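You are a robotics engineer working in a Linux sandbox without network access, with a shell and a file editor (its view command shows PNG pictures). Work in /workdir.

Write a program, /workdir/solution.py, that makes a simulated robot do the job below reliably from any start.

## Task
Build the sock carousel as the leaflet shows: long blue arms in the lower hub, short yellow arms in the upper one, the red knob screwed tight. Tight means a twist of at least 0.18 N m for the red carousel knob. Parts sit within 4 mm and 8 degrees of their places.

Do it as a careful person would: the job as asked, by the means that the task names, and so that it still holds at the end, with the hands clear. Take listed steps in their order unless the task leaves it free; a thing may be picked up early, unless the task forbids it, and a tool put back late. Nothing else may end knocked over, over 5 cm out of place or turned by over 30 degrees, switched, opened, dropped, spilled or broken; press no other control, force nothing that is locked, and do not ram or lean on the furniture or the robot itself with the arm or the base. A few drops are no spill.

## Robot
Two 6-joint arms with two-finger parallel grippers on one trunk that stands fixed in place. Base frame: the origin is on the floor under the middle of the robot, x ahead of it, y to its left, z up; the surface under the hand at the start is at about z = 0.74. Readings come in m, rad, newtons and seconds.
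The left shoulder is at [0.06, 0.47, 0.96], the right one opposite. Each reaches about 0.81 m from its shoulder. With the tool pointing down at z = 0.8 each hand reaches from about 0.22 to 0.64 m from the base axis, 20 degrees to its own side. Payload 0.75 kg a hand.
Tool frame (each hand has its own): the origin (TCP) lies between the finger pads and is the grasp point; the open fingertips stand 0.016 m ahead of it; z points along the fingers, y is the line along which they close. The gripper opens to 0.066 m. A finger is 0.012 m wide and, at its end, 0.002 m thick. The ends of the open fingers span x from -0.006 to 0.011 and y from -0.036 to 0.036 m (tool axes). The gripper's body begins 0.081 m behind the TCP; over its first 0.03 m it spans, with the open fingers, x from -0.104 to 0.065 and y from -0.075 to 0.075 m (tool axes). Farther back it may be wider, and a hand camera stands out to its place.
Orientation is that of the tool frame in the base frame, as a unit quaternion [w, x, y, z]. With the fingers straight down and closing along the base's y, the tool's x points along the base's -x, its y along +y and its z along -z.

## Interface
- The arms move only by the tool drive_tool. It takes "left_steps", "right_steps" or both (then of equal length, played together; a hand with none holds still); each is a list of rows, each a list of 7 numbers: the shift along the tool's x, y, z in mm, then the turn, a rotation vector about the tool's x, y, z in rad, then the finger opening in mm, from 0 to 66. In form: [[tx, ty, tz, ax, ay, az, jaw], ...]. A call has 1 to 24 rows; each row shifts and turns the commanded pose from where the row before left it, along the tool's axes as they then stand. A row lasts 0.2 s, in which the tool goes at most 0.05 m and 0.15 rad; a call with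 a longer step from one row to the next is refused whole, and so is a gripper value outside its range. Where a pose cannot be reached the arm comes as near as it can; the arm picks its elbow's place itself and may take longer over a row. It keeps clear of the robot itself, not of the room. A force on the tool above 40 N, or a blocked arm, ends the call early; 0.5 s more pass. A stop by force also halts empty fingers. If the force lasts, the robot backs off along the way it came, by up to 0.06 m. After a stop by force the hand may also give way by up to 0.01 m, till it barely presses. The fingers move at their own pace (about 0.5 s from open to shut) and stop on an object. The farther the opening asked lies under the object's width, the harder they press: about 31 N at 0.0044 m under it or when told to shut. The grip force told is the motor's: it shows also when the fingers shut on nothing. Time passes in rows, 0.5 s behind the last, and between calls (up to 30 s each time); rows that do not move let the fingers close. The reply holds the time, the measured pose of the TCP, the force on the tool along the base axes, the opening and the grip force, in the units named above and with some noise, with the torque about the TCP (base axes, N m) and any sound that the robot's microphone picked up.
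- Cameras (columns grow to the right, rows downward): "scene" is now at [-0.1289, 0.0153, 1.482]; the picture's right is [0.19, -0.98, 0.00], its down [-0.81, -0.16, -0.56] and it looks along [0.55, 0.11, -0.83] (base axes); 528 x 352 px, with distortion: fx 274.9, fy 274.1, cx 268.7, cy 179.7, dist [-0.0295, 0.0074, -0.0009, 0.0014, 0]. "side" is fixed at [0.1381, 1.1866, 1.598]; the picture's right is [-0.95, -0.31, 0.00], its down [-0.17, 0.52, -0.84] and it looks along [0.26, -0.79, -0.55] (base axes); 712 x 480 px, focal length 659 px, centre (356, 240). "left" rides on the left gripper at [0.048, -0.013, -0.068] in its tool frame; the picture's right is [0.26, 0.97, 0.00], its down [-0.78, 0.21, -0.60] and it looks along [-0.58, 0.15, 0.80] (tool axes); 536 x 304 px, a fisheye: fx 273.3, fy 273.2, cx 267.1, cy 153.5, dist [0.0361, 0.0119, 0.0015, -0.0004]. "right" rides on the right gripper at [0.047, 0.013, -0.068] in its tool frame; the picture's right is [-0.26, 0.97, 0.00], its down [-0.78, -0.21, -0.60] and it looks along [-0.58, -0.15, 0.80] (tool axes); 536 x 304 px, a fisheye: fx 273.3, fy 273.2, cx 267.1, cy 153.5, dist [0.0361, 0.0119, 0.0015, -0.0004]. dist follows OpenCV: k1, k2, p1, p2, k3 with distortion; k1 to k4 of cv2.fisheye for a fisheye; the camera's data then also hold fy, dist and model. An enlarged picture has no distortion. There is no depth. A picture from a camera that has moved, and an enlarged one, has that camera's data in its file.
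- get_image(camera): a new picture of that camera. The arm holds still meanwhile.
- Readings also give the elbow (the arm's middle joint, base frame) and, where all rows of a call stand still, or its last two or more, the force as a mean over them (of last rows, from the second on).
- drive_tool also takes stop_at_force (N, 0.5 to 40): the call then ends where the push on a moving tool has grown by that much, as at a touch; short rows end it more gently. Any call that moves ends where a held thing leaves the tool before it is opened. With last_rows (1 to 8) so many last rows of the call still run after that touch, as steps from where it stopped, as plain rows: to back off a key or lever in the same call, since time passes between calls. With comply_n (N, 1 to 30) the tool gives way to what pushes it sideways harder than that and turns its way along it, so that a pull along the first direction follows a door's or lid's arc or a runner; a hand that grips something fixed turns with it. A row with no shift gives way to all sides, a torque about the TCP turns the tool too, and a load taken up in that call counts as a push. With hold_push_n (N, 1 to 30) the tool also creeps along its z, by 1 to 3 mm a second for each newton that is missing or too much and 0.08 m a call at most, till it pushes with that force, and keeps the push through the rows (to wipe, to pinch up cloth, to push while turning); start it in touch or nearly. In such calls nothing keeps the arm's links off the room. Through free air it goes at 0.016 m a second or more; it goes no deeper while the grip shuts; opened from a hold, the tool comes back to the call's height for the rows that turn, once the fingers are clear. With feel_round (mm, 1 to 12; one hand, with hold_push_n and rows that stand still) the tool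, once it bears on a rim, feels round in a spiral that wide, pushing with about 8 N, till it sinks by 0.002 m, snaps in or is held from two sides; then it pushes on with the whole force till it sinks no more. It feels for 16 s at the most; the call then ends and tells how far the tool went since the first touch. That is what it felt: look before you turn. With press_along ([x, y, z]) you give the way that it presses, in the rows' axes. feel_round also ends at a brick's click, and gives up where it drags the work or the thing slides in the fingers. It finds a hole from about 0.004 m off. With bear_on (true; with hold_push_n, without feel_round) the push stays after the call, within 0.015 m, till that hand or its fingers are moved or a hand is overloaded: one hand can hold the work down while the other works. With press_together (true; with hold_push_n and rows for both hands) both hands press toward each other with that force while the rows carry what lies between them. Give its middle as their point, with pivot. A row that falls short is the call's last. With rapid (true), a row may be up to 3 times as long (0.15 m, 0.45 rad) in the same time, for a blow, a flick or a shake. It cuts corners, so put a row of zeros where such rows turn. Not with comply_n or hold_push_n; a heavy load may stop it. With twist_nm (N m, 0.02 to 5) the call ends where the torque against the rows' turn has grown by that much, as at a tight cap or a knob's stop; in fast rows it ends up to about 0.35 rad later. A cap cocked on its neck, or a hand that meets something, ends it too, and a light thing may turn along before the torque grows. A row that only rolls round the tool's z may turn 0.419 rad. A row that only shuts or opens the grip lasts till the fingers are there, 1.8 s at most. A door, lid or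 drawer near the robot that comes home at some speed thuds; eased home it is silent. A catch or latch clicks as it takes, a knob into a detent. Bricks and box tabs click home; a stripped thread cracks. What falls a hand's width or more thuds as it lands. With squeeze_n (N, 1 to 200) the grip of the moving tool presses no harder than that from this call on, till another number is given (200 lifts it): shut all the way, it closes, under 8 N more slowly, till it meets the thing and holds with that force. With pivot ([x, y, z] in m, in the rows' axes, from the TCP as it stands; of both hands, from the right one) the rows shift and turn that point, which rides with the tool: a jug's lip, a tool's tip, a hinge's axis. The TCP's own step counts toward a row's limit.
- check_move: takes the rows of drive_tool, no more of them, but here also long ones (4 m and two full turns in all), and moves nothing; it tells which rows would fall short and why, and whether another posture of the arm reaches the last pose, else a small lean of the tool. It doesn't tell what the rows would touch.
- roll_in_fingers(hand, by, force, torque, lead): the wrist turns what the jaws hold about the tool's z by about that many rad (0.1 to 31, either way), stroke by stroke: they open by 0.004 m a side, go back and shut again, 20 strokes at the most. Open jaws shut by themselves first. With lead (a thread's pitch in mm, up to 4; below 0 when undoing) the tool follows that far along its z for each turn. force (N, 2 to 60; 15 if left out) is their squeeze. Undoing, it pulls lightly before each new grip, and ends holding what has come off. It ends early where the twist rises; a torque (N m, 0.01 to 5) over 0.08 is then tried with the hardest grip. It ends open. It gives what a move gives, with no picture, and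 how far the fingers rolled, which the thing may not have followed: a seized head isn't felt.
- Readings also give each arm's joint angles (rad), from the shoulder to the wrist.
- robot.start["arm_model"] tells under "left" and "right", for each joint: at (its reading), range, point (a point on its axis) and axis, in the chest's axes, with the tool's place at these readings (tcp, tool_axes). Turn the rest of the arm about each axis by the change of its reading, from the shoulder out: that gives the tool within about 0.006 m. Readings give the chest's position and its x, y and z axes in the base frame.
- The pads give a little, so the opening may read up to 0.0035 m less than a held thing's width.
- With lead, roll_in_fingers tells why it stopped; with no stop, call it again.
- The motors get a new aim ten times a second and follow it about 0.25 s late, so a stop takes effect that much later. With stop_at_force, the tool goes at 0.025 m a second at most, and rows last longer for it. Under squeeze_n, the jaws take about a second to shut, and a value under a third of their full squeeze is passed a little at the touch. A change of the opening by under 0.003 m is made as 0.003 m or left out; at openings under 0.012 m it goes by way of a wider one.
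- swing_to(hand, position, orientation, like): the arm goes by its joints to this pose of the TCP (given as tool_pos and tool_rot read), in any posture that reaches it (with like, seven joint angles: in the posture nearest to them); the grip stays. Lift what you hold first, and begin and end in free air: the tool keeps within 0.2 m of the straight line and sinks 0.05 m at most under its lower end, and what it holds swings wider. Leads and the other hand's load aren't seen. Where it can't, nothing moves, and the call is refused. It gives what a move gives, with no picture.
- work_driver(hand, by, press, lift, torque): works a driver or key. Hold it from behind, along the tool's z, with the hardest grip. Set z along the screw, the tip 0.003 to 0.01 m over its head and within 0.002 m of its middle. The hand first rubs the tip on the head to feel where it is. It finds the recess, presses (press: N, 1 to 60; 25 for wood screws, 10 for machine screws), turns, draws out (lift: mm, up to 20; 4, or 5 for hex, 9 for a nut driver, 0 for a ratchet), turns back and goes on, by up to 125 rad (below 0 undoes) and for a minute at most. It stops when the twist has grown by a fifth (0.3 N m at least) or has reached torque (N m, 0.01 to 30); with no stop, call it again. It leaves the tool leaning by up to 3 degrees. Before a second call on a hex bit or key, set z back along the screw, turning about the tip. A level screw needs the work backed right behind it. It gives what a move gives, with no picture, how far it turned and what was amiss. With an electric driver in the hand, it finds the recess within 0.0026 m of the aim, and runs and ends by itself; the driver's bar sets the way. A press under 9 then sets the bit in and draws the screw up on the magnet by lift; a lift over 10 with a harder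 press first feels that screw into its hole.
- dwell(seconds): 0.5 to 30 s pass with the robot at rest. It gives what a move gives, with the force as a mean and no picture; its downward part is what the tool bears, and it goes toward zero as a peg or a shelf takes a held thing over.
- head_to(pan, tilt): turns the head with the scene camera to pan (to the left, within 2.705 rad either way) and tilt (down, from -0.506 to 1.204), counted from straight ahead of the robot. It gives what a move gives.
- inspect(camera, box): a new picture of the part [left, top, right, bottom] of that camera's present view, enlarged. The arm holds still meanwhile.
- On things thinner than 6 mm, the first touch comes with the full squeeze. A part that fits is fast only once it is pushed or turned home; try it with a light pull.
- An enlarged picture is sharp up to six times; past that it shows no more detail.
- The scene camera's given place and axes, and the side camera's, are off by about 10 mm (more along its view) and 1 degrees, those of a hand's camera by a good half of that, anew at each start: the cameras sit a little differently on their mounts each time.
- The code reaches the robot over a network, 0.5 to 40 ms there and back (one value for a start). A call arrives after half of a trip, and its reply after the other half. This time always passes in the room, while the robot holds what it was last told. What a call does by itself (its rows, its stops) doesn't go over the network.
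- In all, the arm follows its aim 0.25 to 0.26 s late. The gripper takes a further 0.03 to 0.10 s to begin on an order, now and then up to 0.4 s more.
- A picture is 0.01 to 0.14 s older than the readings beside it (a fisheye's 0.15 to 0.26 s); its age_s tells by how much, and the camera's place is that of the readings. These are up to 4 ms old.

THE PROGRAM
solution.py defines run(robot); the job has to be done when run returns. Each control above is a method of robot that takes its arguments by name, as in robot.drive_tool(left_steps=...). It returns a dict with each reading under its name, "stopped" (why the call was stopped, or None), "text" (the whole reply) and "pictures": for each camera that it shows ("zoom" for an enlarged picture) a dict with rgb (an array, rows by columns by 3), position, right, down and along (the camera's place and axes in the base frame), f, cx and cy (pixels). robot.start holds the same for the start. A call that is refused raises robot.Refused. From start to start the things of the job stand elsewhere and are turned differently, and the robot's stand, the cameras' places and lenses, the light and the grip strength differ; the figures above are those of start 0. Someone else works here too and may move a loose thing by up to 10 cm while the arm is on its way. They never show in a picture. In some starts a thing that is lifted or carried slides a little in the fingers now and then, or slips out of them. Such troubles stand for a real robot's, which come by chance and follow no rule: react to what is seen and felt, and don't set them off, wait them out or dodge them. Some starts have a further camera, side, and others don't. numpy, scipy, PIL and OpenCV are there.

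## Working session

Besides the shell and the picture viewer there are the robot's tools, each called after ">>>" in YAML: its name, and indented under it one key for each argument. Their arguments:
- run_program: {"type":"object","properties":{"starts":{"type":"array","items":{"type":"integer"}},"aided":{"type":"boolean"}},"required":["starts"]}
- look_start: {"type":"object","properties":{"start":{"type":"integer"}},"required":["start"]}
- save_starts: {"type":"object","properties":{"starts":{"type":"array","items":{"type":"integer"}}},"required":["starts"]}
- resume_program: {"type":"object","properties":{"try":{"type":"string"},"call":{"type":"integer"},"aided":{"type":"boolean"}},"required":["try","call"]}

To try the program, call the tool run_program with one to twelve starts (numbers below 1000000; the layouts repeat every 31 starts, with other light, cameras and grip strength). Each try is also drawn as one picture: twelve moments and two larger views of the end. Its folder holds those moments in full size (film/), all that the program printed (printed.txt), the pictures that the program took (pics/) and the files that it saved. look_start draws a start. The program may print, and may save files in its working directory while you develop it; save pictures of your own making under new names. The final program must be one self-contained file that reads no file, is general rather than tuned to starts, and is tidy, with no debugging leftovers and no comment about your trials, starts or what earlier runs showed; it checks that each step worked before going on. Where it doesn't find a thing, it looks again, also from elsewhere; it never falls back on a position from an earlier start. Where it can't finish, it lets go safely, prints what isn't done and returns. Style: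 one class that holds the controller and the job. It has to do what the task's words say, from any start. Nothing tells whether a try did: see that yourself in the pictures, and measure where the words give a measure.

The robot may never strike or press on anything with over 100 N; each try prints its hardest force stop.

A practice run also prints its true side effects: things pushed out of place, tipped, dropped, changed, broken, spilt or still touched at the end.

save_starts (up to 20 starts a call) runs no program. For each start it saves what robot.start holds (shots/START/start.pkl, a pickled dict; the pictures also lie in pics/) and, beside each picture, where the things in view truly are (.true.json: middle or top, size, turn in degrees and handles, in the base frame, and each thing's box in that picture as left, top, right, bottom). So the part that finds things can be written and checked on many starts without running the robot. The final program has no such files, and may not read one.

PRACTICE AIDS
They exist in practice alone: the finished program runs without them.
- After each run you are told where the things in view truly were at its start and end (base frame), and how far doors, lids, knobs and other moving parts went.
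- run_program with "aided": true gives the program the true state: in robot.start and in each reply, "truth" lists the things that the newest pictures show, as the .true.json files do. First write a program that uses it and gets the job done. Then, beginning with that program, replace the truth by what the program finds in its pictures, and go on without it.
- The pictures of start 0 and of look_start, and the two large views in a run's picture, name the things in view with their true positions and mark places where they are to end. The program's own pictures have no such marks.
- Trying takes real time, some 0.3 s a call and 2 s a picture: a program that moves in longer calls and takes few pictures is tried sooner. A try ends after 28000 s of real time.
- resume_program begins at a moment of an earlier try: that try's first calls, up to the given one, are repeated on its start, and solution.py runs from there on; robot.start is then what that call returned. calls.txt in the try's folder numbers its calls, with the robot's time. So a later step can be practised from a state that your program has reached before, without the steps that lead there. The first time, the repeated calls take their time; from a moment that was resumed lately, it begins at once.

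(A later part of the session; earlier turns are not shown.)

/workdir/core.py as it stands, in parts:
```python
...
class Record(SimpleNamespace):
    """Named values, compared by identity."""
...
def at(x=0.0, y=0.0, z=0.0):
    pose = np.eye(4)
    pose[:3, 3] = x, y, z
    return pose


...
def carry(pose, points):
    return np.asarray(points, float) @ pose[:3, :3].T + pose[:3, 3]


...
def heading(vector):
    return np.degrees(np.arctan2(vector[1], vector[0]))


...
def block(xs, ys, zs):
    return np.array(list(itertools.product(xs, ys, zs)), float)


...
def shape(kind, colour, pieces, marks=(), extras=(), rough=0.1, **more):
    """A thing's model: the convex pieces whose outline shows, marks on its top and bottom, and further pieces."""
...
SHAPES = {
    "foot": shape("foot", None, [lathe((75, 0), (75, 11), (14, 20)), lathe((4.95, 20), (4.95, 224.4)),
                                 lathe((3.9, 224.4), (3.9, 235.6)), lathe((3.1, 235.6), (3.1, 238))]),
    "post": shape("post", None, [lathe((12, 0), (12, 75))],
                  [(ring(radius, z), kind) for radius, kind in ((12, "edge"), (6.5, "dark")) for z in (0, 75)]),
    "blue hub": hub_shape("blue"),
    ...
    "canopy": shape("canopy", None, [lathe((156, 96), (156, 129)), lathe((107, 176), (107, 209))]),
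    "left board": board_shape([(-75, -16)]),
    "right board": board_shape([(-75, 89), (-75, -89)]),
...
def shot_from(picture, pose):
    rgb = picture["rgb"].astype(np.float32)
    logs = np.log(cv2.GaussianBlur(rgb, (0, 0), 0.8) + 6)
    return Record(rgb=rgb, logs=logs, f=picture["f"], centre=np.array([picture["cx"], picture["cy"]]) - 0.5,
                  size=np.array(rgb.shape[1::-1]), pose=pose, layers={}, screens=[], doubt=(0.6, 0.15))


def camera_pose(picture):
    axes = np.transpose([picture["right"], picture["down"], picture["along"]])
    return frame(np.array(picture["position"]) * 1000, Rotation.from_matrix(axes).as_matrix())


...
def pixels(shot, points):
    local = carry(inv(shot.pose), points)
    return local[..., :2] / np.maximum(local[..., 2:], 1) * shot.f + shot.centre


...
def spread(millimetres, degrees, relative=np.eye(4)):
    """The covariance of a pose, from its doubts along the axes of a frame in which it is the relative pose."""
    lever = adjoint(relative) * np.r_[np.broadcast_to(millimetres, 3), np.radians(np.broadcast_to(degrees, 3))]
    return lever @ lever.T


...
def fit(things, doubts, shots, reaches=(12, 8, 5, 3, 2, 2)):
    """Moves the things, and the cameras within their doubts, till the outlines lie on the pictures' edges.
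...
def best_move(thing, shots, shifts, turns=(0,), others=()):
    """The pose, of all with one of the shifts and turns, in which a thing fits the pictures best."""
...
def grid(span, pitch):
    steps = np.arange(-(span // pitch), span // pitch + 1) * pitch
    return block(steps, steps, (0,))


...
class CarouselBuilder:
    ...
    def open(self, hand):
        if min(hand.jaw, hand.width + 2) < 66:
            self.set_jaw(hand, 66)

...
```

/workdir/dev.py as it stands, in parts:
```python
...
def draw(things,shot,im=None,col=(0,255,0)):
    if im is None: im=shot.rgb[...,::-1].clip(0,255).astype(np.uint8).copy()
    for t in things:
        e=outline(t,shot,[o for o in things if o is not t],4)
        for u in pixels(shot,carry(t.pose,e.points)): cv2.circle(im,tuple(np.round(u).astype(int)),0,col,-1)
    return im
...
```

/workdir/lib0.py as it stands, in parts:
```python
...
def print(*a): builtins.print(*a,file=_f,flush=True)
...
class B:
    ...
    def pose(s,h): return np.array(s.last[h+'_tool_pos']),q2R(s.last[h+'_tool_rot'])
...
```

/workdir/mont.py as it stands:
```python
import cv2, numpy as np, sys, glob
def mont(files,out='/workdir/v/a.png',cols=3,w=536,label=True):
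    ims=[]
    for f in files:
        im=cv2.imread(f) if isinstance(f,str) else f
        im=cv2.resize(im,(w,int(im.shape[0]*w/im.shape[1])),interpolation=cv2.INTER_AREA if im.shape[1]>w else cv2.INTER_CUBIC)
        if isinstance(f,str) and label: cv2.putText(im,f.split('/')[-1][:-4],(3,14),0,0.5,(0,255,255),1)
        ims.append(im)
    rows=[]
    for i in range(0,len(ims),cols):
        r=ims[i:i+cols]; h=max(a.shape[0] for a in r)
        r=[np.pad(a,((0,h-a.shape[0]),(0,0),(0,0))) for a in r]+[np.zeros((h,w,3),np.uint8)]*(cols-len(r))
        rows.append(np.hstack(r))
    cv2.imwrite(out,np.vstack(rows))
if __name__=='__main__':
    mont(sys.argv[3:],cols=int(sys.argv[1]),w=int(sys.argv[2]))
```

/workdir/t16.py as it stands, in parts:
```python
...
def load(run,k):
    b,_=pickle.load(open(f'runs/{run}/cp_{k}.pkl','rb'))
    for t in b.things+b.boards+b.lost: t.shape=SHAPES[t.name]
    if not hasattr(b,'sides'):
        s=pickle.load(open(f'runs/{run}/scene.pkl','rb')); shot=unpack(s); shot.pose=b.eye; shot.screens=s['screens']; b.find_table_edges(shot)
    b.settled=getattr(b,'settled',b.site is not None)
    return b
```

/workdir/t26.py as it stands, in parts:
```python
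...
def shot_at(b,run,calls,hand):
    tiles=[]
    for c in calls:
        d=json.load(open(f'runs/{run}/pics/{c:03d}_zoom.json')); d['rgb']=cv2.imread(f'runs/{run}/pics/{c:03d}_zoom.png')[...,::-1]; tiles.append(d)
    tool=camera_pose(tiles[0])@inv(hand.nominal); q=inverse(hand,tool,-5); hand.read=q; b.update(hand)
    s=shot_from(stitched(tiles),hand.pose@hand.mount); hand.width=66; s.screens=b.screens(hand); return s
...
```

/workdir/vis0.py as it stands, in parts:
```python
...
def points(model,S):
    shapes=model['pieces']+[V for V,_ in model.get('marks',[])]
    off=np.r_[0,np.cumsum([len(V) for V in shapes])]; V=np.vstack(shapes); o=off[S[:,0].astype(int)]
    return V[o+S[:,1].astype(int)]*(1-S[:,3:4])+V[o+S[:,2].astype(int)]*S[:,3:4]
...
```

```bash
cd /workdir; cat dev.py t16.py; cat stub.sh; cat dry.py
```

```text
"dev wrapper: logging, picture saving"
import sys,time,pickle,os,traceback; sys.path.insert(0,'/workdir')
from core import *
import core
np.set_printoptions(precision=2,suppress=True,linewidth=170)
_f=None
def log(*a):
    global _f
    if _f is None: _f=open('log.txt','a')
    print(*a,file=_f,flush=True)
class Spy:
    def __init__(s,robot): s._r=robot; s.start=robot.start; s.Refused=robot.Refused; s.n=0; s.truth={}; s.real=0; s.t0=time.time(); s.keep(robot.start); s.last_pic=None
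    def keep(s,r):
        if r.get('truth') : s.last_truth=r['truth']
    def __getattr__(s,name):
        f=getattr(s._r,name)
        def call(**k):
            t=time.time(); s.n+=1
            try: r=f(**k)
            except Exception as e: log(' refused',name,str(e)[:150]); raise
            s.real+=time.time()-t; s.keep(r)
            if name=='inspect': s.last_pic=r['pictures']['zoom']
            if r.get('stopped'): log('STOP',name,r['stopped'])
            txt=[l for l in r['text'].split('\n') if not l.startswith(('time','left_','right_','chest','head pan','zoom','truth')) and 'joints allow' not in l]
            if txt and name!='inspect' and name!='get_image': log('TEXT',s.n,name,' | '.join(txt)[:400])
            return r
        return call
def draw(things,shot,im=None,col=(0,255,0)):
    if im is None: im=shot.rgb[...,::-1].clip(0,255).astype(np.uint8).copy()
    for t in things:
        e=outline(t,shot,[o for o in things if o is not t],4)
        for u in pixels(shot,carry(t.pose,e.points)): cv2.circle(im,tuple(np.round(u).astype(int)),0,col,-1)
    return im
def pack(shot): return dict(rgb=shot.rgb.clip(0,255).astype(np.uint8),f=shot.f,centre=shot.centre,pose=shot.pose,hand=getattr(getattr(shot,'hand',None),'name',None),read=getattr(shot,'read',None))
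def unpack(d):
    s=shot_from(dict(rgb=d['rgb'],f=d['f'],cx=d['centre'][0]+.5,cy=d['centre'][1]+.5),d['pose']); s.name=d['hand']; s.read=d['read']; return s
NAMES={'carousel foot':'foot','white carousel post':'post','blue hub':'blue hub','yellow hub':'yellow hub','long blue peg arm':'blue arm','short yellow peg arm':'yellow arm','white flanged spool':'spool','teal hub cover':'cover'}
def from_truth(ts):
    out=[]
    for t in ts:
        if t['name'] not in NAMES: continue
        n=NAMES[t['name']]; S=SHAPES[n]
        out.append(Record(name=n,shape=S,truth=t,pose=at(*np.array(t['centre'])*1000)@rz(t['yaw'])@(rx(t['tilt']) if t['tilt']>45 else np.eye(4))@at(*-S.middle)))
    return out
from exp import *
core.print=print
def load(run,k):
    b,_=pickle.load(open(f'runs/{run}/cp_{k}.pkl','rb'))
    for t in b.things+b.boards+b.lost: t.shape=SHAPES[t.name]
    if not hasattr(b,'sides'):
        s=pickle.load(open(f'runs/{run}/scene.pkl','rb')); shot=unpack(s); shot.pose=b.eye; shot.screens=s['screens']; b.find_table_edges(shot)
    b.settled=getattr(b,'settled',b.site is not None)
    return b
#!/bin/sh
printf "import sys; sys.path.insert(0,'/workdir')\nfrom exp import *\ndef run(robot): %s\n" "$1" > /workdir/solution.py
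cd /tmp && python3 -c "import runpy; runpy.run_path('/workdir/solution.py')['run']" && cat /workdir/solution.py
"kinematic dry run of the whole job from a surveyed state"
from t16 import *
import exp,dev,resource
out=[]
def say(*a): out.append(' '.join(str(x) for x in a)); V and print(*a,flush=True)
V=os.environ.get('V')
core.print=lambda *a: say('PRINT',*a,[f.name for f in traceback.extract_tb(sys.exc_info()[2]) if f.filename.endswith('core.py')][1:] if sys.exc_info()[0] else '')
class Refused(Exception): pass
class Dry(CarouselBuilder):
    swings=0
    def put(self,hand,q): hand.read=q-hand.offset; hand.aim=q; self.update(hand)
    def swing(self,hand,q): self.put(hand,q); self.swings+=1
    def follow(self,hand,path,free=True): self.put(hand,path[-1])
    def shift(self,hand,v,pitch=4):
        o=postures(hand,at(*v)@hand.pose)
        if not o: raise RuntimeError('shift out of reach')
        self.put(hand,min(o,key=lambda q:np.abs(q-hand.q).max()))
    def creep(self,hand,point,target,pitch=4): self.shift(hand,target-carry(hand.pose,point)); return np.zeros(3)
    def set_jaw(self,hand,o,squeeze=200): hand.jaw=o; hand.width=o or getattr(self,'w',0); self.w=0
    def take(self,thing,plan,*a):
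        g=plan.grasp; V and say('  take',thing.name,plan.hand.name,g.style[:4],'extra',g.cost,'room %.1f cost %.0f'%(plan.room,plan.cost),plan.q.round())
        if g.cost>5: say('awk',thing.name,g.style[:3],g.cost)
        self.gw=g.width-1; super().take(thing,plan,*a)
        if os.environ.get('P') and thing.name!='foot':
            h=plan.hand; r=self.random.normal; h.grip=at(r()*1.3,0,r()*1.3)@ry(r()*2)@h.grip; self.update(h)
    def meeting(self,g,t,later,margin=10):
        if margin<10: say('margin',margin)
        return super().meeting(g,t,later,margin)
    def leaves_room(self,h,task):
        r=super().leaves_room(h,task); r or say('NOROOM',h.held.name); return r
    def approach(self,hand,tool,via): r=super().approach(hand,tool,via); self.w=self.gw; return r
    def relax(self,hand): pass
    def excess(self,hand): return np.zeros(3)
    def rest(self): pass
    def glance(self,*a): pass
    def measure_grip(self,*a): pass
    def find_foot(self,*a): pass
    def snap(self,hand,*a): return Record(pose=hand.pose@hand.mount,screens=[])
    def overview(self,*a): return Record(pose=self.eye,screens=[])
    def search(self,name,shots,region): return Record(match=1,pose=self.ex.pose)
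    def examine(self,t): self.ex=t; return super().examine(t)
    def observe(self,*a): return True
    def height_of(self,part,task,shot): part.pose=task.place(); return 5 if part.shape.kind=='arm' and not part.fitted and len(task.base.arms) in (1,4) else 0
    def find_turn(self,hand,hub): self.set_jaw(hand,66)
    def turn_hub(self,hub,turn): say('turn%s%.0f'%(hub.name[0],turn)); super().turn_hub(hub,turn)
    def hand_over(self,g,t,later):
        say('HO',g.held.name); look=self.look; self.look=lambda *a,**k: look(*a,**k) and None
        try: super().hand_over(g,t,later)
        finally: del self.look
    def sink(self,h,tip,steps,*a,**k): return super().sink(h,tip,steps,*a,**k) if len(steps)!=7 or steps[0]!=5 else super().sink(h,tip,[12],*a,**k) and False
    def put_down(self,hand): t=hand.held; super().put_down(hand); say('PUT',t.name,t.pose[:3,3].round())
    def refit(self,*a): pass
    def grip_knob(self,h,*a): self.gw=self.w=28; sj=self.set_jaw; self.set_jaw=lambda h,o: (setattr(self,'w',28),sj(h,o)); super().grip_knob(h,*a); del self.set_jaw
    def roll(self,h,*a,**k): self.reply={h.name+'_wrist_torque':[0,0,1]}; return bool(k)
    def choose_site(self): s=super().choose_site(); say('site',self.foot.pose[:2,3].round(),s[:2].round(),'edge %.0f'%(s[0]-self.front[0]),[int(norm((s-h.shoulder)[:2])) for h in self.hands]); return s
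    def checkpoint(self,f):
        for t in self.things: t.task=None
        pickle.dump((self,0),open(f,'wb'))
def dry(run,tag):
    b=load(run,tag); b.__class__=Dry; b.robot=Record(Refused=Refused); b.sag=0; b.troubles=(RuntimeError,); b.site=getattr(b,'site',None); [setattr(t,'proud',0) for t in b.things]; out.clear(); t0=time.process_time(); T=[]
    try:
        for k,step in enumerate(b.steps()):
            if k<=(0 if tag=="new" else int(tag)-(int(tag)>0 and int(run[:3])<28)): continue
            t=time.process_time(); V and say('STEP',k); b.persist(*step[1:]); T.append(round(time.process_time()-t))
    except Exception as e: say('FAILED at',k,e if isinstance(e,RuntimeError) else traceback.format_exc()); b.checkpoint(f'runs/{run}/cp_dry.pkl')
    print(run,'%.0fs %dMB'%(time.process_time()-t0,resource.getrusage(0).ru_maxrss//1024),T,'swings',b.swings,'' if V else '; '.join(out),flush=True)
if __name__=='__main__':
    for r in sys.argv[1:]: r,_,tag=r.partition(':'); dry(r,tag or 'new')
```

```bash
cd /workdir; f=runs/027_start69/log.txt; grep -E "^.{0,12}(plan|PRINT|STEP|PUT)" $f | cut -c1-210 | head -16; echo; awk '/STEP 5/{f=1} f{print} /enter/{if(f) exit}' runs/028_start70/log.txt | cut -c1-200 | tail -n 18; python3 - <<'E'
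from t16 import *
for run in ['027_start69','028_start70']:
    b=load(run,0); B=b.boards[0]; print(run,B.pose[:3,3].round(1),heading(B.pose[:3,0]).round(1))
    for t in b.things:
        if t.name=='blue arm':
            r=inv(B.pose)@t.pose; print('  ',r[:3,3].round(1),carry(r,(t.shape.end,0,0)).round(1),'up',r[:3,2].round(2))
E
```

```text
STEP 0 finding the parts
STEP 1 making room
PUT blue arm [518. 540. 764.] tilt 1
PUT knob [462. 400. 748.] tilt 1
STEP 2 setting the foot
STEP 3 the post
plan post [547. 434. 747.] ('left', 'left', (60, 80, 6), (60, 80, 6), 'room 4.3 cost 23', array([ -29.,   64.,   83.,   86.,   81., -146.])) 11.7s
STEP 4 the blue hub
plan blue hub [461. 467. 747.] ('left', 'left', (17, 50, 11), (17, 50, 11), 'room 8.0 cost 20', array([  3.,  39., 131.,  10., -40.,  -2.])) 8.7s
STEP 5 arm 1 of the blue hub
plan blue arm [385. 317. 762.] ('left', 'left', (30, 4.7, 30, 180, b'\x00\x00\x00\x00\x00\x00\xf0?\x00\x00\x00\x00\x00\x00\x00\x00\x00\x00\x00\x00\x00\x00\x00\x00\x00\x00\x00\x00\x00\x00\x00\x00\x00\x00\x00\x00
STEP 6 arm 2 of the blue hub
plan blue arm [555. 269. 773.] ('left', 'left', (100, 4.7, -15, 0, b'\x00\x00\x00\x00\x00\x00\xf0?\x00\x00\x00\x00\x00\x00\x00\x00\x00\x00\x00\x00\x00\x00\x00\x00\x00\x00\x00\x00\x00\x00\x00\x00\x00\x00\x00\x00
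STEP 7 arm 3 of the blue hub
plan blue arm [517. 540. 761.] ('left', 'left', (46, 4.7, 45, 180, b'\x00\x00\x00\x00\x00\x00\xf0?\x00\x00\x00\x00\x00\x00\x00\x00\x00\x00\x00\x00\x00\x00\x00\x00\x00\x00\x00\x00\x00\x00\x00\x00\x00\x00\x00\x00
STEP 8 arm 4 of the blue hub

STEP 5 arm 2 of the blue hub
 examine 56 blue arm 0.91 [599.7 352.8 764.2] hd -88 tilt 4
plan blue arm [600. 353. 764.] ('left', 'left', (63, 4.7, 0, 0), (63, 4.7, 0, 0), 'room 0.3 cost 94', array([-21.,  58.,  63.,   8.,  45.,  62.])) 3.1s
 locate 58 arm 0.61 41 [599.66 353.6  764.19] [-0.82 -0.    0.01  0.    0.01 -0.11]
  glide left [599. 289. 802.] miss [ 0.3 -0.2 -0.1] [-0.2 -0.3  0. ] q [-21.  55.  63.   8.  47.  62.] F [3.5, -1.0, 3.4] w 27.8
  creep [ 0.3 -0.3 -5.1] cmd [ 3.  -3.4 -0.6] -> [ 0.3 -0.3  0.4] F [-12.5, 4.3, 1.9]
  creep [ 0.3 -0.3 -8.6] cmd [ 1.7 -1.  -8.2] -> [-0.   0.3  0.2] F [-11.2, 3.5, 1.6]
  creep [-0.   0.3 -7.8] cmd [ -4.    4.9 -12.5] -> [-1.2  1.5 -1.9] F [4.4, -1.7, 6.2]
  creep [-1.2  1.5 -2.9] cmd [-1.1  1.6 -2.9] -> [-2.   1.  -1.8] F [10.7, -3.5, 9.2]
  creep [-2.   1.  -1.8] cmd [-0.8  0.7  6.3] -> [-1.   0.6 -1.8] F [12.3, -5.4, 4.1]
  jaw left (0, 200) 7.0 33.3 [-1.6  2.   0.7]
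  glide left [599. 290. 827.] miss [ 0.9 -0.9  1.1] [-0.5 -0.3 -0.1] q [-20.  53.  62.   8.  50.  64.] F [-1.0, 0.9, -5.4] w 6.7
enter left blue arm cost=17.0 heading=-161.0 q=[-54.  39.  66.   0.  75. 107.] low=[-54.  42.  70.   0.  68. 107.] slot=3 turn=0.0
027_start69 [554.3 349.2 737.3] -0.1
   [  0.2 -80.9  35. ] [121.9 -80.6  35.2] up [-0.    0.05  1.  ]
   [ 37.4 104.4  30.8] [ 35.5 -17.3  32.5] up [-0.19  0.02  0.98]
   [-24.  -41.9  32.6] [ -42.4 -162.2   34.5] up [-0.03  0.02  1.  ]
   [ 78.4 207.3   4.1] [178.7 138.3   4.1] up [0.57 0.82 0.03]
   [-170.3  -33.    23.4] [-132.7 -148.7   24.4] up [0.   0.01 1.  ]
028_start70 [555.6 354.7 733. ] -1.6
   [-25.2 -42.9  31.6] [ -66.9 -157.3   32.2] up [ 0.02 -0.    1.  ]
   [44.8 -0.3 31.1] [  55.5 -121.5   30.8] up [-0.04 -0.01  1.  ]
   [-32.9  21.7  34.4] [88.8 21.6 35.5] up [-0.01 -0.    1.  ]
   [ 70.3 195.9  21.1] [54.2 76.3 36.4] up [0.   0.13 0.99]
   [-156.   105.9   22.6] [-211.    -2.6   24.8] up [0.01 0.01 1.  ]
```

```bash
cd /workdir; cat > v1.py <<'E'
from t16 import *
import json
from mont import mont
run=sys.argv[1]; ims=[]
B=Record(shape=SHAPES['left board'],pose=at(557,355,740))
for n in sys.argv[2:]:
    j=json.load(open(f'runs/{run}/pics/{n}_zoom.json')); im=cv2.imread(f'runs/{run}/pics/{n}_zoom.png'); j['rgb']=im[...,::-1]
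    s=shot_from(j,camera_pose(j))
    for u in pixels(s,carry(B.pose,B.shape.points[B.shape.points[:,2]>33])): cv2.circle(im,tuple(np.round(u).astype(int)),1,(0,255,0),-1)
    cv2.putText(im,n,(5,30),0,1,(0,0,255),2); ims.append(im)
mont(ims,cols=4,w=380)
E
ls runs/031_start100/pics | grep png | sed 's/_zoom.png//' | tr '\n' ' '
```

```text
000_left.png 000_right.png 000_scene.png 000_side.png 008_scene.png 009 010 011 012 013 014 018 021 026 030 035 040 043 047 052 055 060 065 068 073 078 081 086 090 091 092 093 096 097 098 099 103 104 107 108 109 110 114 115 116 117 122 125 130 156 159 164 178 179 180 181 182 183 184 188 191 192 198 199 214 218 222 229 241 247 251 256 286 291 295 302 310 319 322 325 349 353 356 361 381 402 405 409 418 424 430 434 437 441 455 460 464 470 476 483 495 500 503 511 514 515 518 521 525 539 543 547 554 560 566 572 575 579 580 598 626 629 630 634 637 641 656 684 688 692 696 700 706 711 717 721 725 731 737 744 748 751 759 762 763 766 769 774 777 778 782 785 796 797 801 816 819 820 823 826 837 838 842 856 859 860 863 866 871 872 886 889 890 893 896 900 913 917 918 921 924 928 942 945 946 950 953 958 
```

```bash
cd /workdir; python3 v1.py 031_start100 096 349 353 356 402 405 409 521 525 766 769 953
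```

```text
(no output)
```

View /workdir/v/a.png

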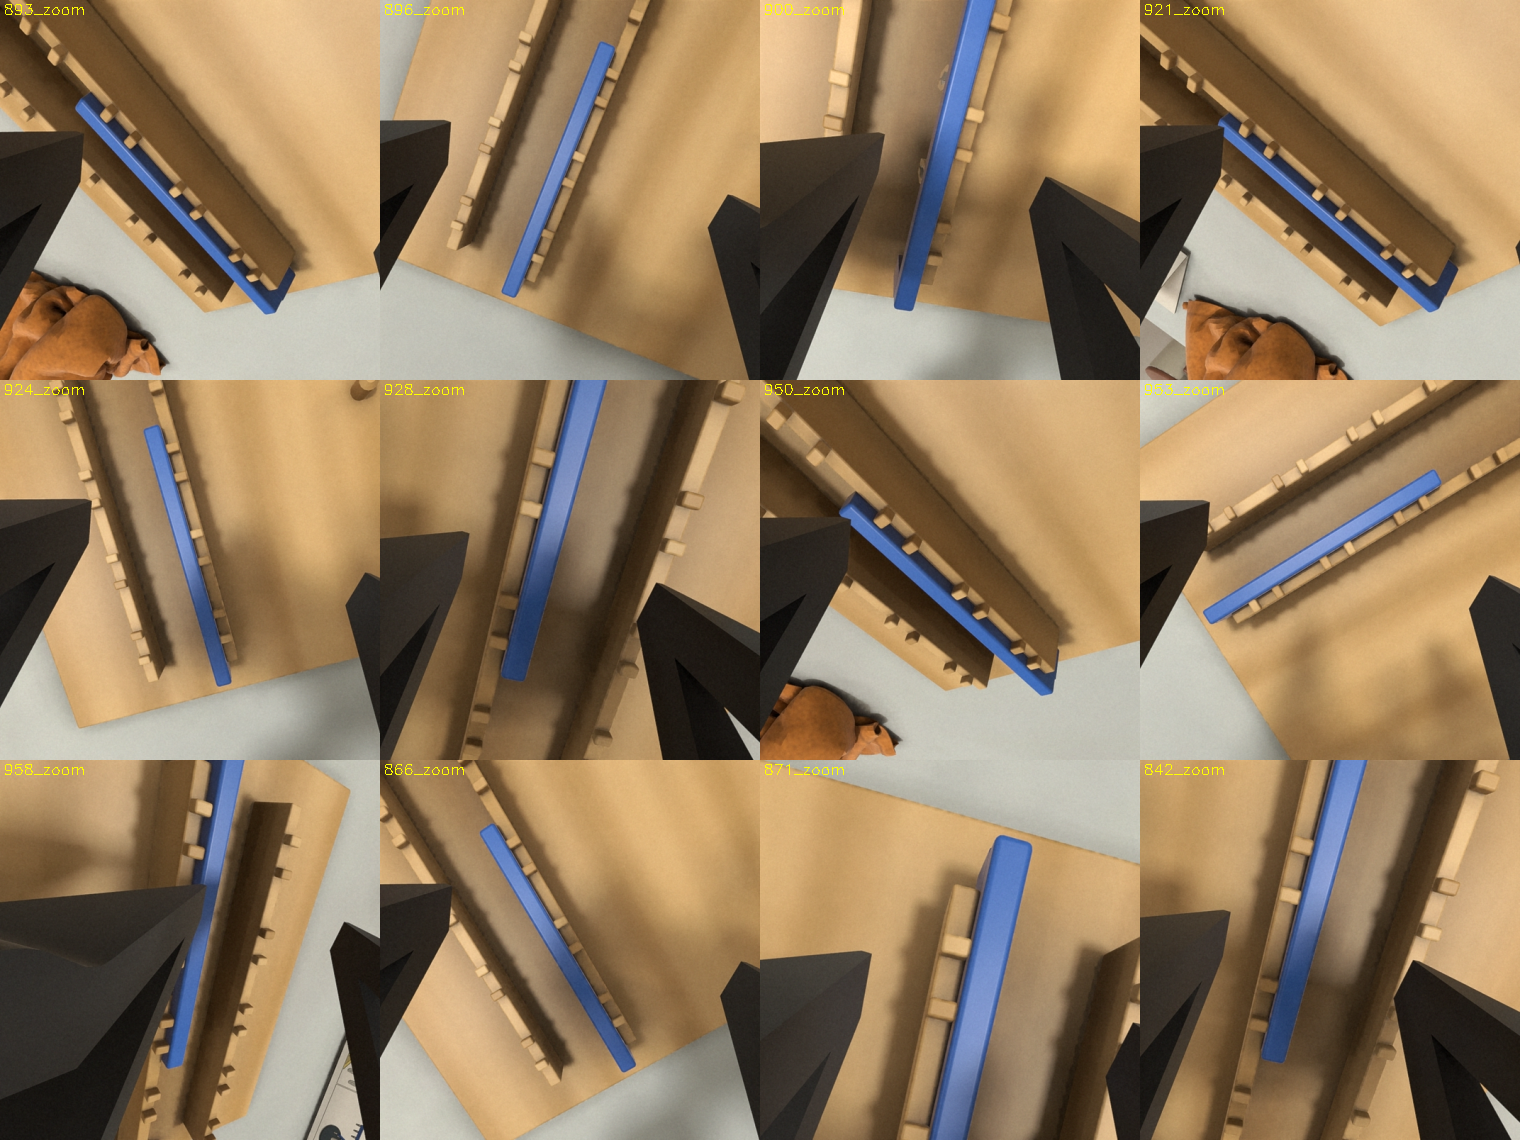

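```bash
cd /workdir; cat > v2.py <<'E'
"pictures before long (jaw) drive sequences: the glances"
import sys,glob,os,re,json,numpy as np
from mont import mont
run=sys.argv[1]; lo,hi=int(sys.argv[2]),int(sys.argv[3])
fs=[f for f in sorted(glob.glob(f'runs/{run}/pics/*_zoom.png'),key=lambda f:int(os.path.basename(f).split('_')[0])) if lo<=int(os.path.basename(f).split('_')[0])<=hi]
sel=[]
for f in fs:
    j=json.load(open(f[:-3]+'json'))
    if j['position'][2]<float(sys.argv[4]) and j['position'][1]>0.2: sel.append(f)
print(len(fs),len(sel)); mont(sel[:30],cols=6,w=260)
E
python3 v2.py 031_start101 330 1100 0.92; cp v/a.png v/b.png; python3 v2.py 031_start99 120 420 1.0
```

```text
136 22
42 21
```

View /workdir/v/b.png

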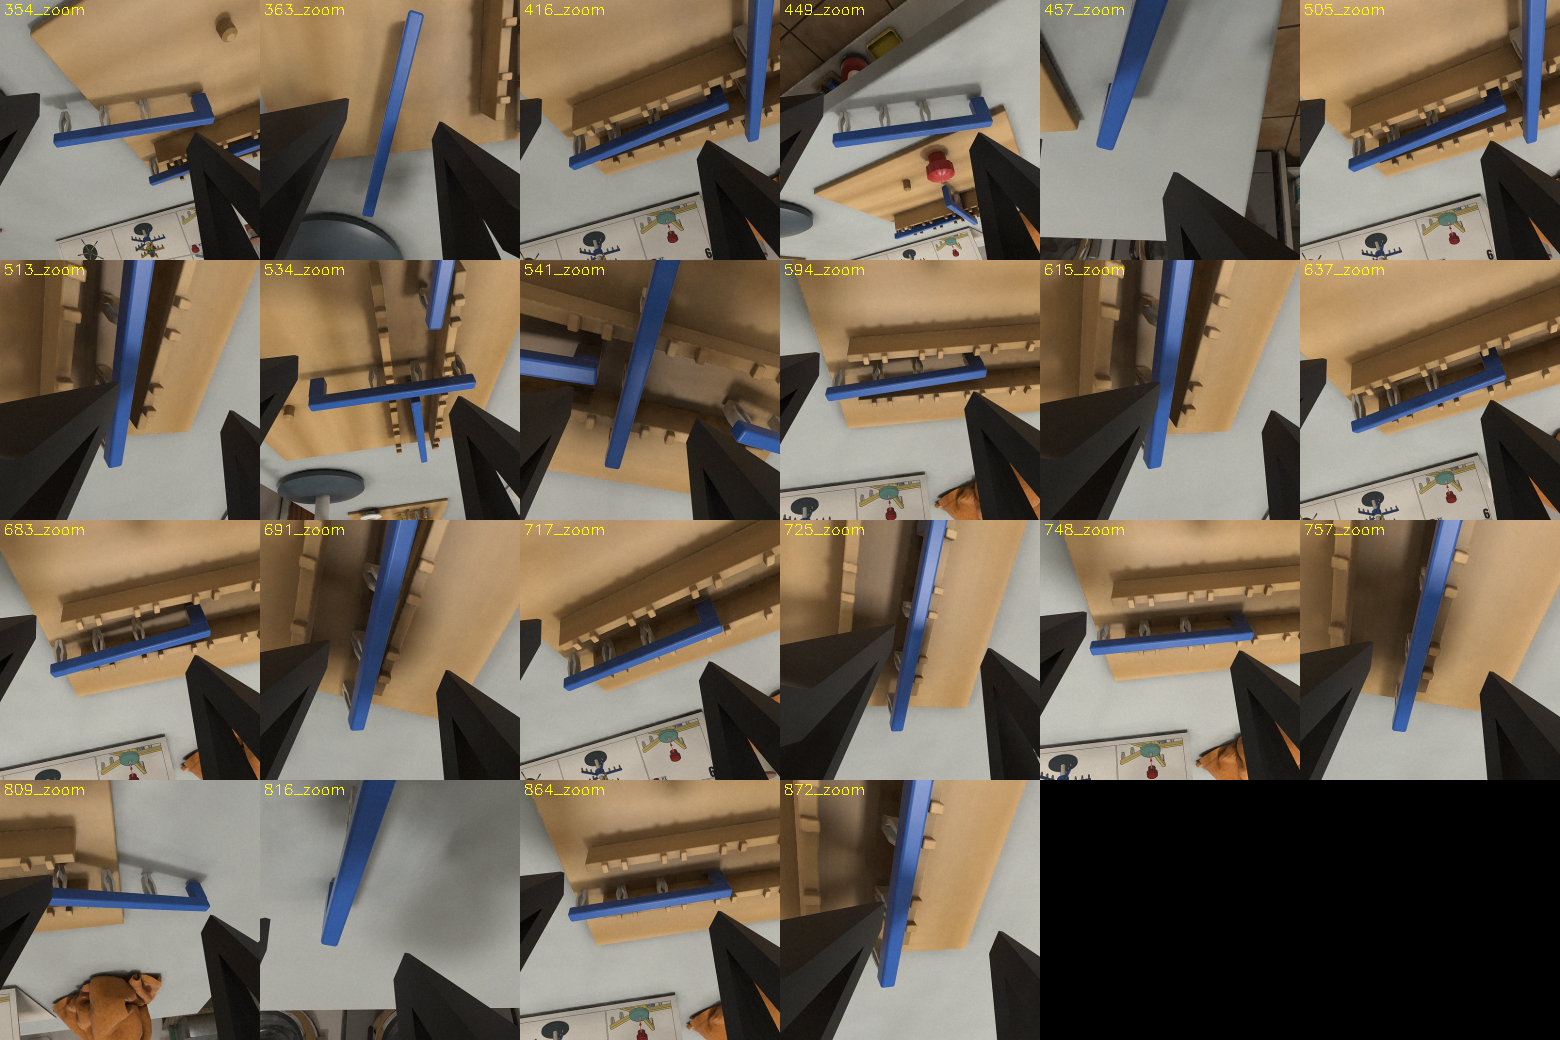

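View /workdir/v/a.png

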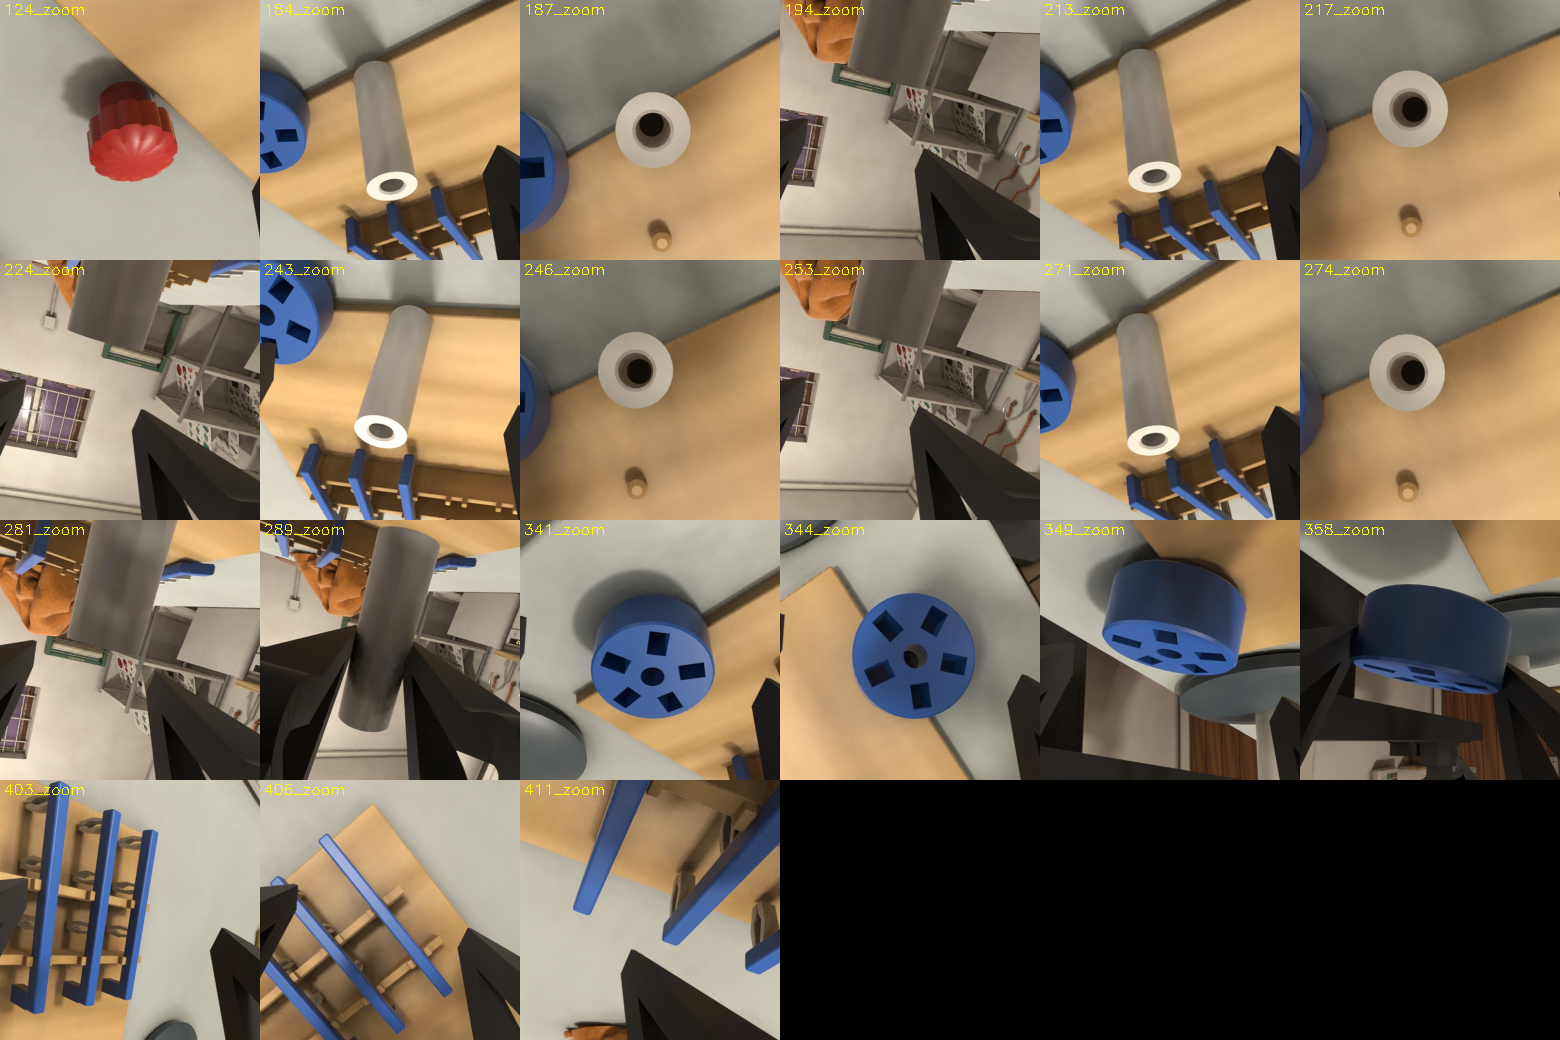

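```bash
cd /workdir; sed -n 172,275p runs/031_start99/calls.txt | awk '{printf "%s:%s(%.1f) ", $1, substr($4,1,5), $2-p; p=$2}'; echo; for n in 194 224 253 281; do cat runs/031_start99/pics/${n}_zoom.json; echo; done; awk '/plan post/{f=1} f{print} /enter/{if(f) exit}' runs/028_start68/log.txt | cut -c1-200
```

```text
172:drive(274.0) 173:drive(1.1) 174:drive(0.7) 175:drive(1.0) 176:drive(1.1) 177:drive(1.1) 178:drive(1.5) 179:swing(0.8) 180:swing(0.7) 181:swing(2.7) 182:swing(2.0) 183:drive(1.1) 184:dwell(1.0) 185:inspe(0.0) 186:swing(1.9) 187:dwell(1.1) 188:inspe(0.0) 189:swing(3.1) 190:dwell(1.0) 191:inspe(0.0) 192:drive(16.6) 193:swing(3.6) 194:swing(2.6) 195:swing(1.0) 196:dwell(1.0) 197:inspe(0.0) 198:drive(1.2) 199:drive(0.9) 200:drive(0.9) 201:drive(1.2) 202:drive(0.9) 203:drive(1.1) 204:drive(1.1) 205:drive(1.5) 206:swing(0.8) 207:swing(0.7) 208:swing(2.7) 209:swing(1.9) 210:drive(1.1) 211:dwell(1.0) 212:inspe(0.0) 213:swing(1.9) 214:dwell(1.0) 215:inspe(0.0) 216:swing(3.3) 217:dwell(1.0) 218:inspe(0.0) 219:drive(15.7) 220:swing(3.6) 221:swing(2.6) 222:swing(1.0) 223:dwell(1.0) 224:inspe(0.0) 225:drive(1.2) 226:drive(0.9) 227:drive(1.1) 228:drive(0.9) 229:drive(1.2) 230:drive(1.1) 231:drive(1.6) 232:swing(0.7) 233:swing(0.8) 234:swing(2.7) 235:swing(2.0) 236:drive(1.1) 237:dwell(1.0) 238:inspe(0.0) 239:swing(1.9) 240:dwell(1.0) 241:inspe(0.0) 242:swing(3.2) 243:dwell(1.0) 244:inspe(0.0) 245:drive(16.1) 246:swing(3.5) 247:swing(2.6) 248:swing(1.0) 249:dwell(1.0) 250:inspe(0.0) 251:drive(1.2) 252:drive(0.9) 253:drive(1.1) 254:drive(1.2) 255:drive(1.1) 256:drive(1.5) 257:dwell(1.0) 258:inspe(0.0) 259:swing(2.4) 260:swing(1.1) 261:drive(1.4) 262:swing(2.2) 263:dwell(1.0) 264:inspe(0.0) 265:drive(1.5) 266:dwell(1.0) 267:inspe(0.0) 268:swing(1.9) 269:swing(1.6) 270:dwell(1.0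) 271:inspe(0.0) 272:drive(1.2) 273:drive(0.9) 274:drive(0.8) 275:drive(0.7) 
{"position": [0.3685, 0.2979, 0.8162], "right": [-0.3131, 0.9022, -0.2966], "down": [-0.4702, 0.1241, 0.8738], "along": [0.8252, 0.413, 0.3854], "f": 577.3, "cx": 179.1, "cy": 391.9, "age_s": 0.228}
{"position": [0.3634, 0.3119, 0.8159], "right": [-0.1412, 0.9449, -0.2953], "down": [-0.4398, 0.2073, 0.8738], "along": [0.8869, 0.2532, 0.3863], "f": 575.9, "cx": 174.0, "cy": 393.1, "age_s": 0.2}
{"position": [0.3709, 0.2966, 0.8161], "right": [-0.3295, 0.8961, -0.2974], "down": [-0.4763, 0.1142, 0.8719], "along": [0.8153, 0.4289, 0.3892], "f": 566.2, "cx": 171.0, "cy": 386.8, "age_s": 0.209}
{"position": [0.3655, 0.296, 0.8157], "right": [-0.3763, 0.8811, -0.2863], "down": [-0.3251, 0.1637, 0.9314], "along": [0.8676, 0.4436, 0.2249], "f": 593.2, "cx": 199.8, "cy": 399.7, "age_s": 0.219}
plan post [442. 326. 751.] ('left', 'left', (60, 80, 6), (60, 80, 6), 'room 8.0 cost 15', array([-45.,  52., 124., -57., -78.,   3.])) 11.6s
 locate 33 post 0.78 68 [441.12 326.29 750.67] [-1.28  0.21  0.01  0.   -0.   -0.02]
  glide left [435. 326. 836.] miss [ 0.5 -0.4 -1.5] [-0.  -0.1 -0.1] q [-45.  47. 127. -57. -76.   5.] F [-2.4, 2.4, 5.9] w 43.7
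  creep [ 0.5 -0.4 -6.5] cmd [ 1.2  1.3 -6.6] -> [0.5 0.4 0.4] F [-3.8, 3.0, 5.1]
  creep [ 0.5  0.4 -8.6] cmd [ 0.5  0.4 -8.6] -> [-0.2 -0.3 -0. ] F [-3.1, 2.5, 5.2]
  creep [-0.2 -0.3 -8. ] cmd [-1.  -1.4 -8.1] -> [-0.2 -0.   0.5] F [-1.2, 3.3, 5.5]
  jaw left (0, 200) 23.0 20.7 [-0.1 -0.4  0.2]
  glide left [436. 325. 858.] miss [ 0.4 -1.2  1.8] [ 0.3 -0.  -0. ] q [-45.  42. 128. -58. -75.   8.] F [2.3, -1.8, -8.7] w 23.0
 grip 34 [-0.8  0.2  2.7 -0.4  1.   0. ]
enter left post cost=6.0 q=[-45.  12. 111.   0. -24.   0.] fall=0 low=[-45.  53. 113.   0. -67.   0.]
```

```bash
cd /workdir; cat > v3.py <<'E'
from t16 import *
import json
from mont import mont
rails = [block((x - 3, x + 3), (-100, 100), (8, 35)) for x in (21, 63)]
notches = [block((x - 3, x + 3), (y + side - 2, y + side + 2), (35, 42)) for x in (21, 63) for y in range(-80, 81, 40) for side in (-7, 7)]
RACK=shape('rack',None,rails+notches)
run=sys.argv[1]; ims=[]
for n in sys.argv[2:]:
    j=json.load(open(f'runs/{run}/pics/{n}_zoom.json')); im=cv2.imread(f'runs/{run}/pics/{n}_zoom.png'); j['rgb']=im[...,::-1].copy()
    s=shot_from(j,camera_pose(j)); t=time.process_time()
    B=Record(shape=RACK,pose=at(567,355,740))
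    B.pose=best_move(B,[s],grid(25,2.5),(0,-3,3))
    fit([B],[spread((4,4,4),(2,2,3))],[s],(14,10,6,4,3,2))
    print(n,'%.2f'%B.match,B.pose[:3,3].round(1),'%.1fs'%(time.process_time()-t))
    draw([B],s,im); cv2.putText(im,n+' %.2f'%B.match,(5,30),0,1,(0,0,255),2); ims.append(im)
mont(ims,cols=3,w=520)
E
python3 v3.py 031_start100 766 769 820 823 950 953
```

```text
766 0.57 [553.6 364.9 743.8] 0.1s
769 0.36 [553.7 362.2 738.3] 0.1s
820 0.67 [571.5 342.3 741.5] 0.1s
823 0.61 [559.8 364.9 742.5] 0.1s
950 0.66 [579.8 357.3 736.1] 0.1s
953 0.70 [577.5 349.7 751.6] 0.1s
```

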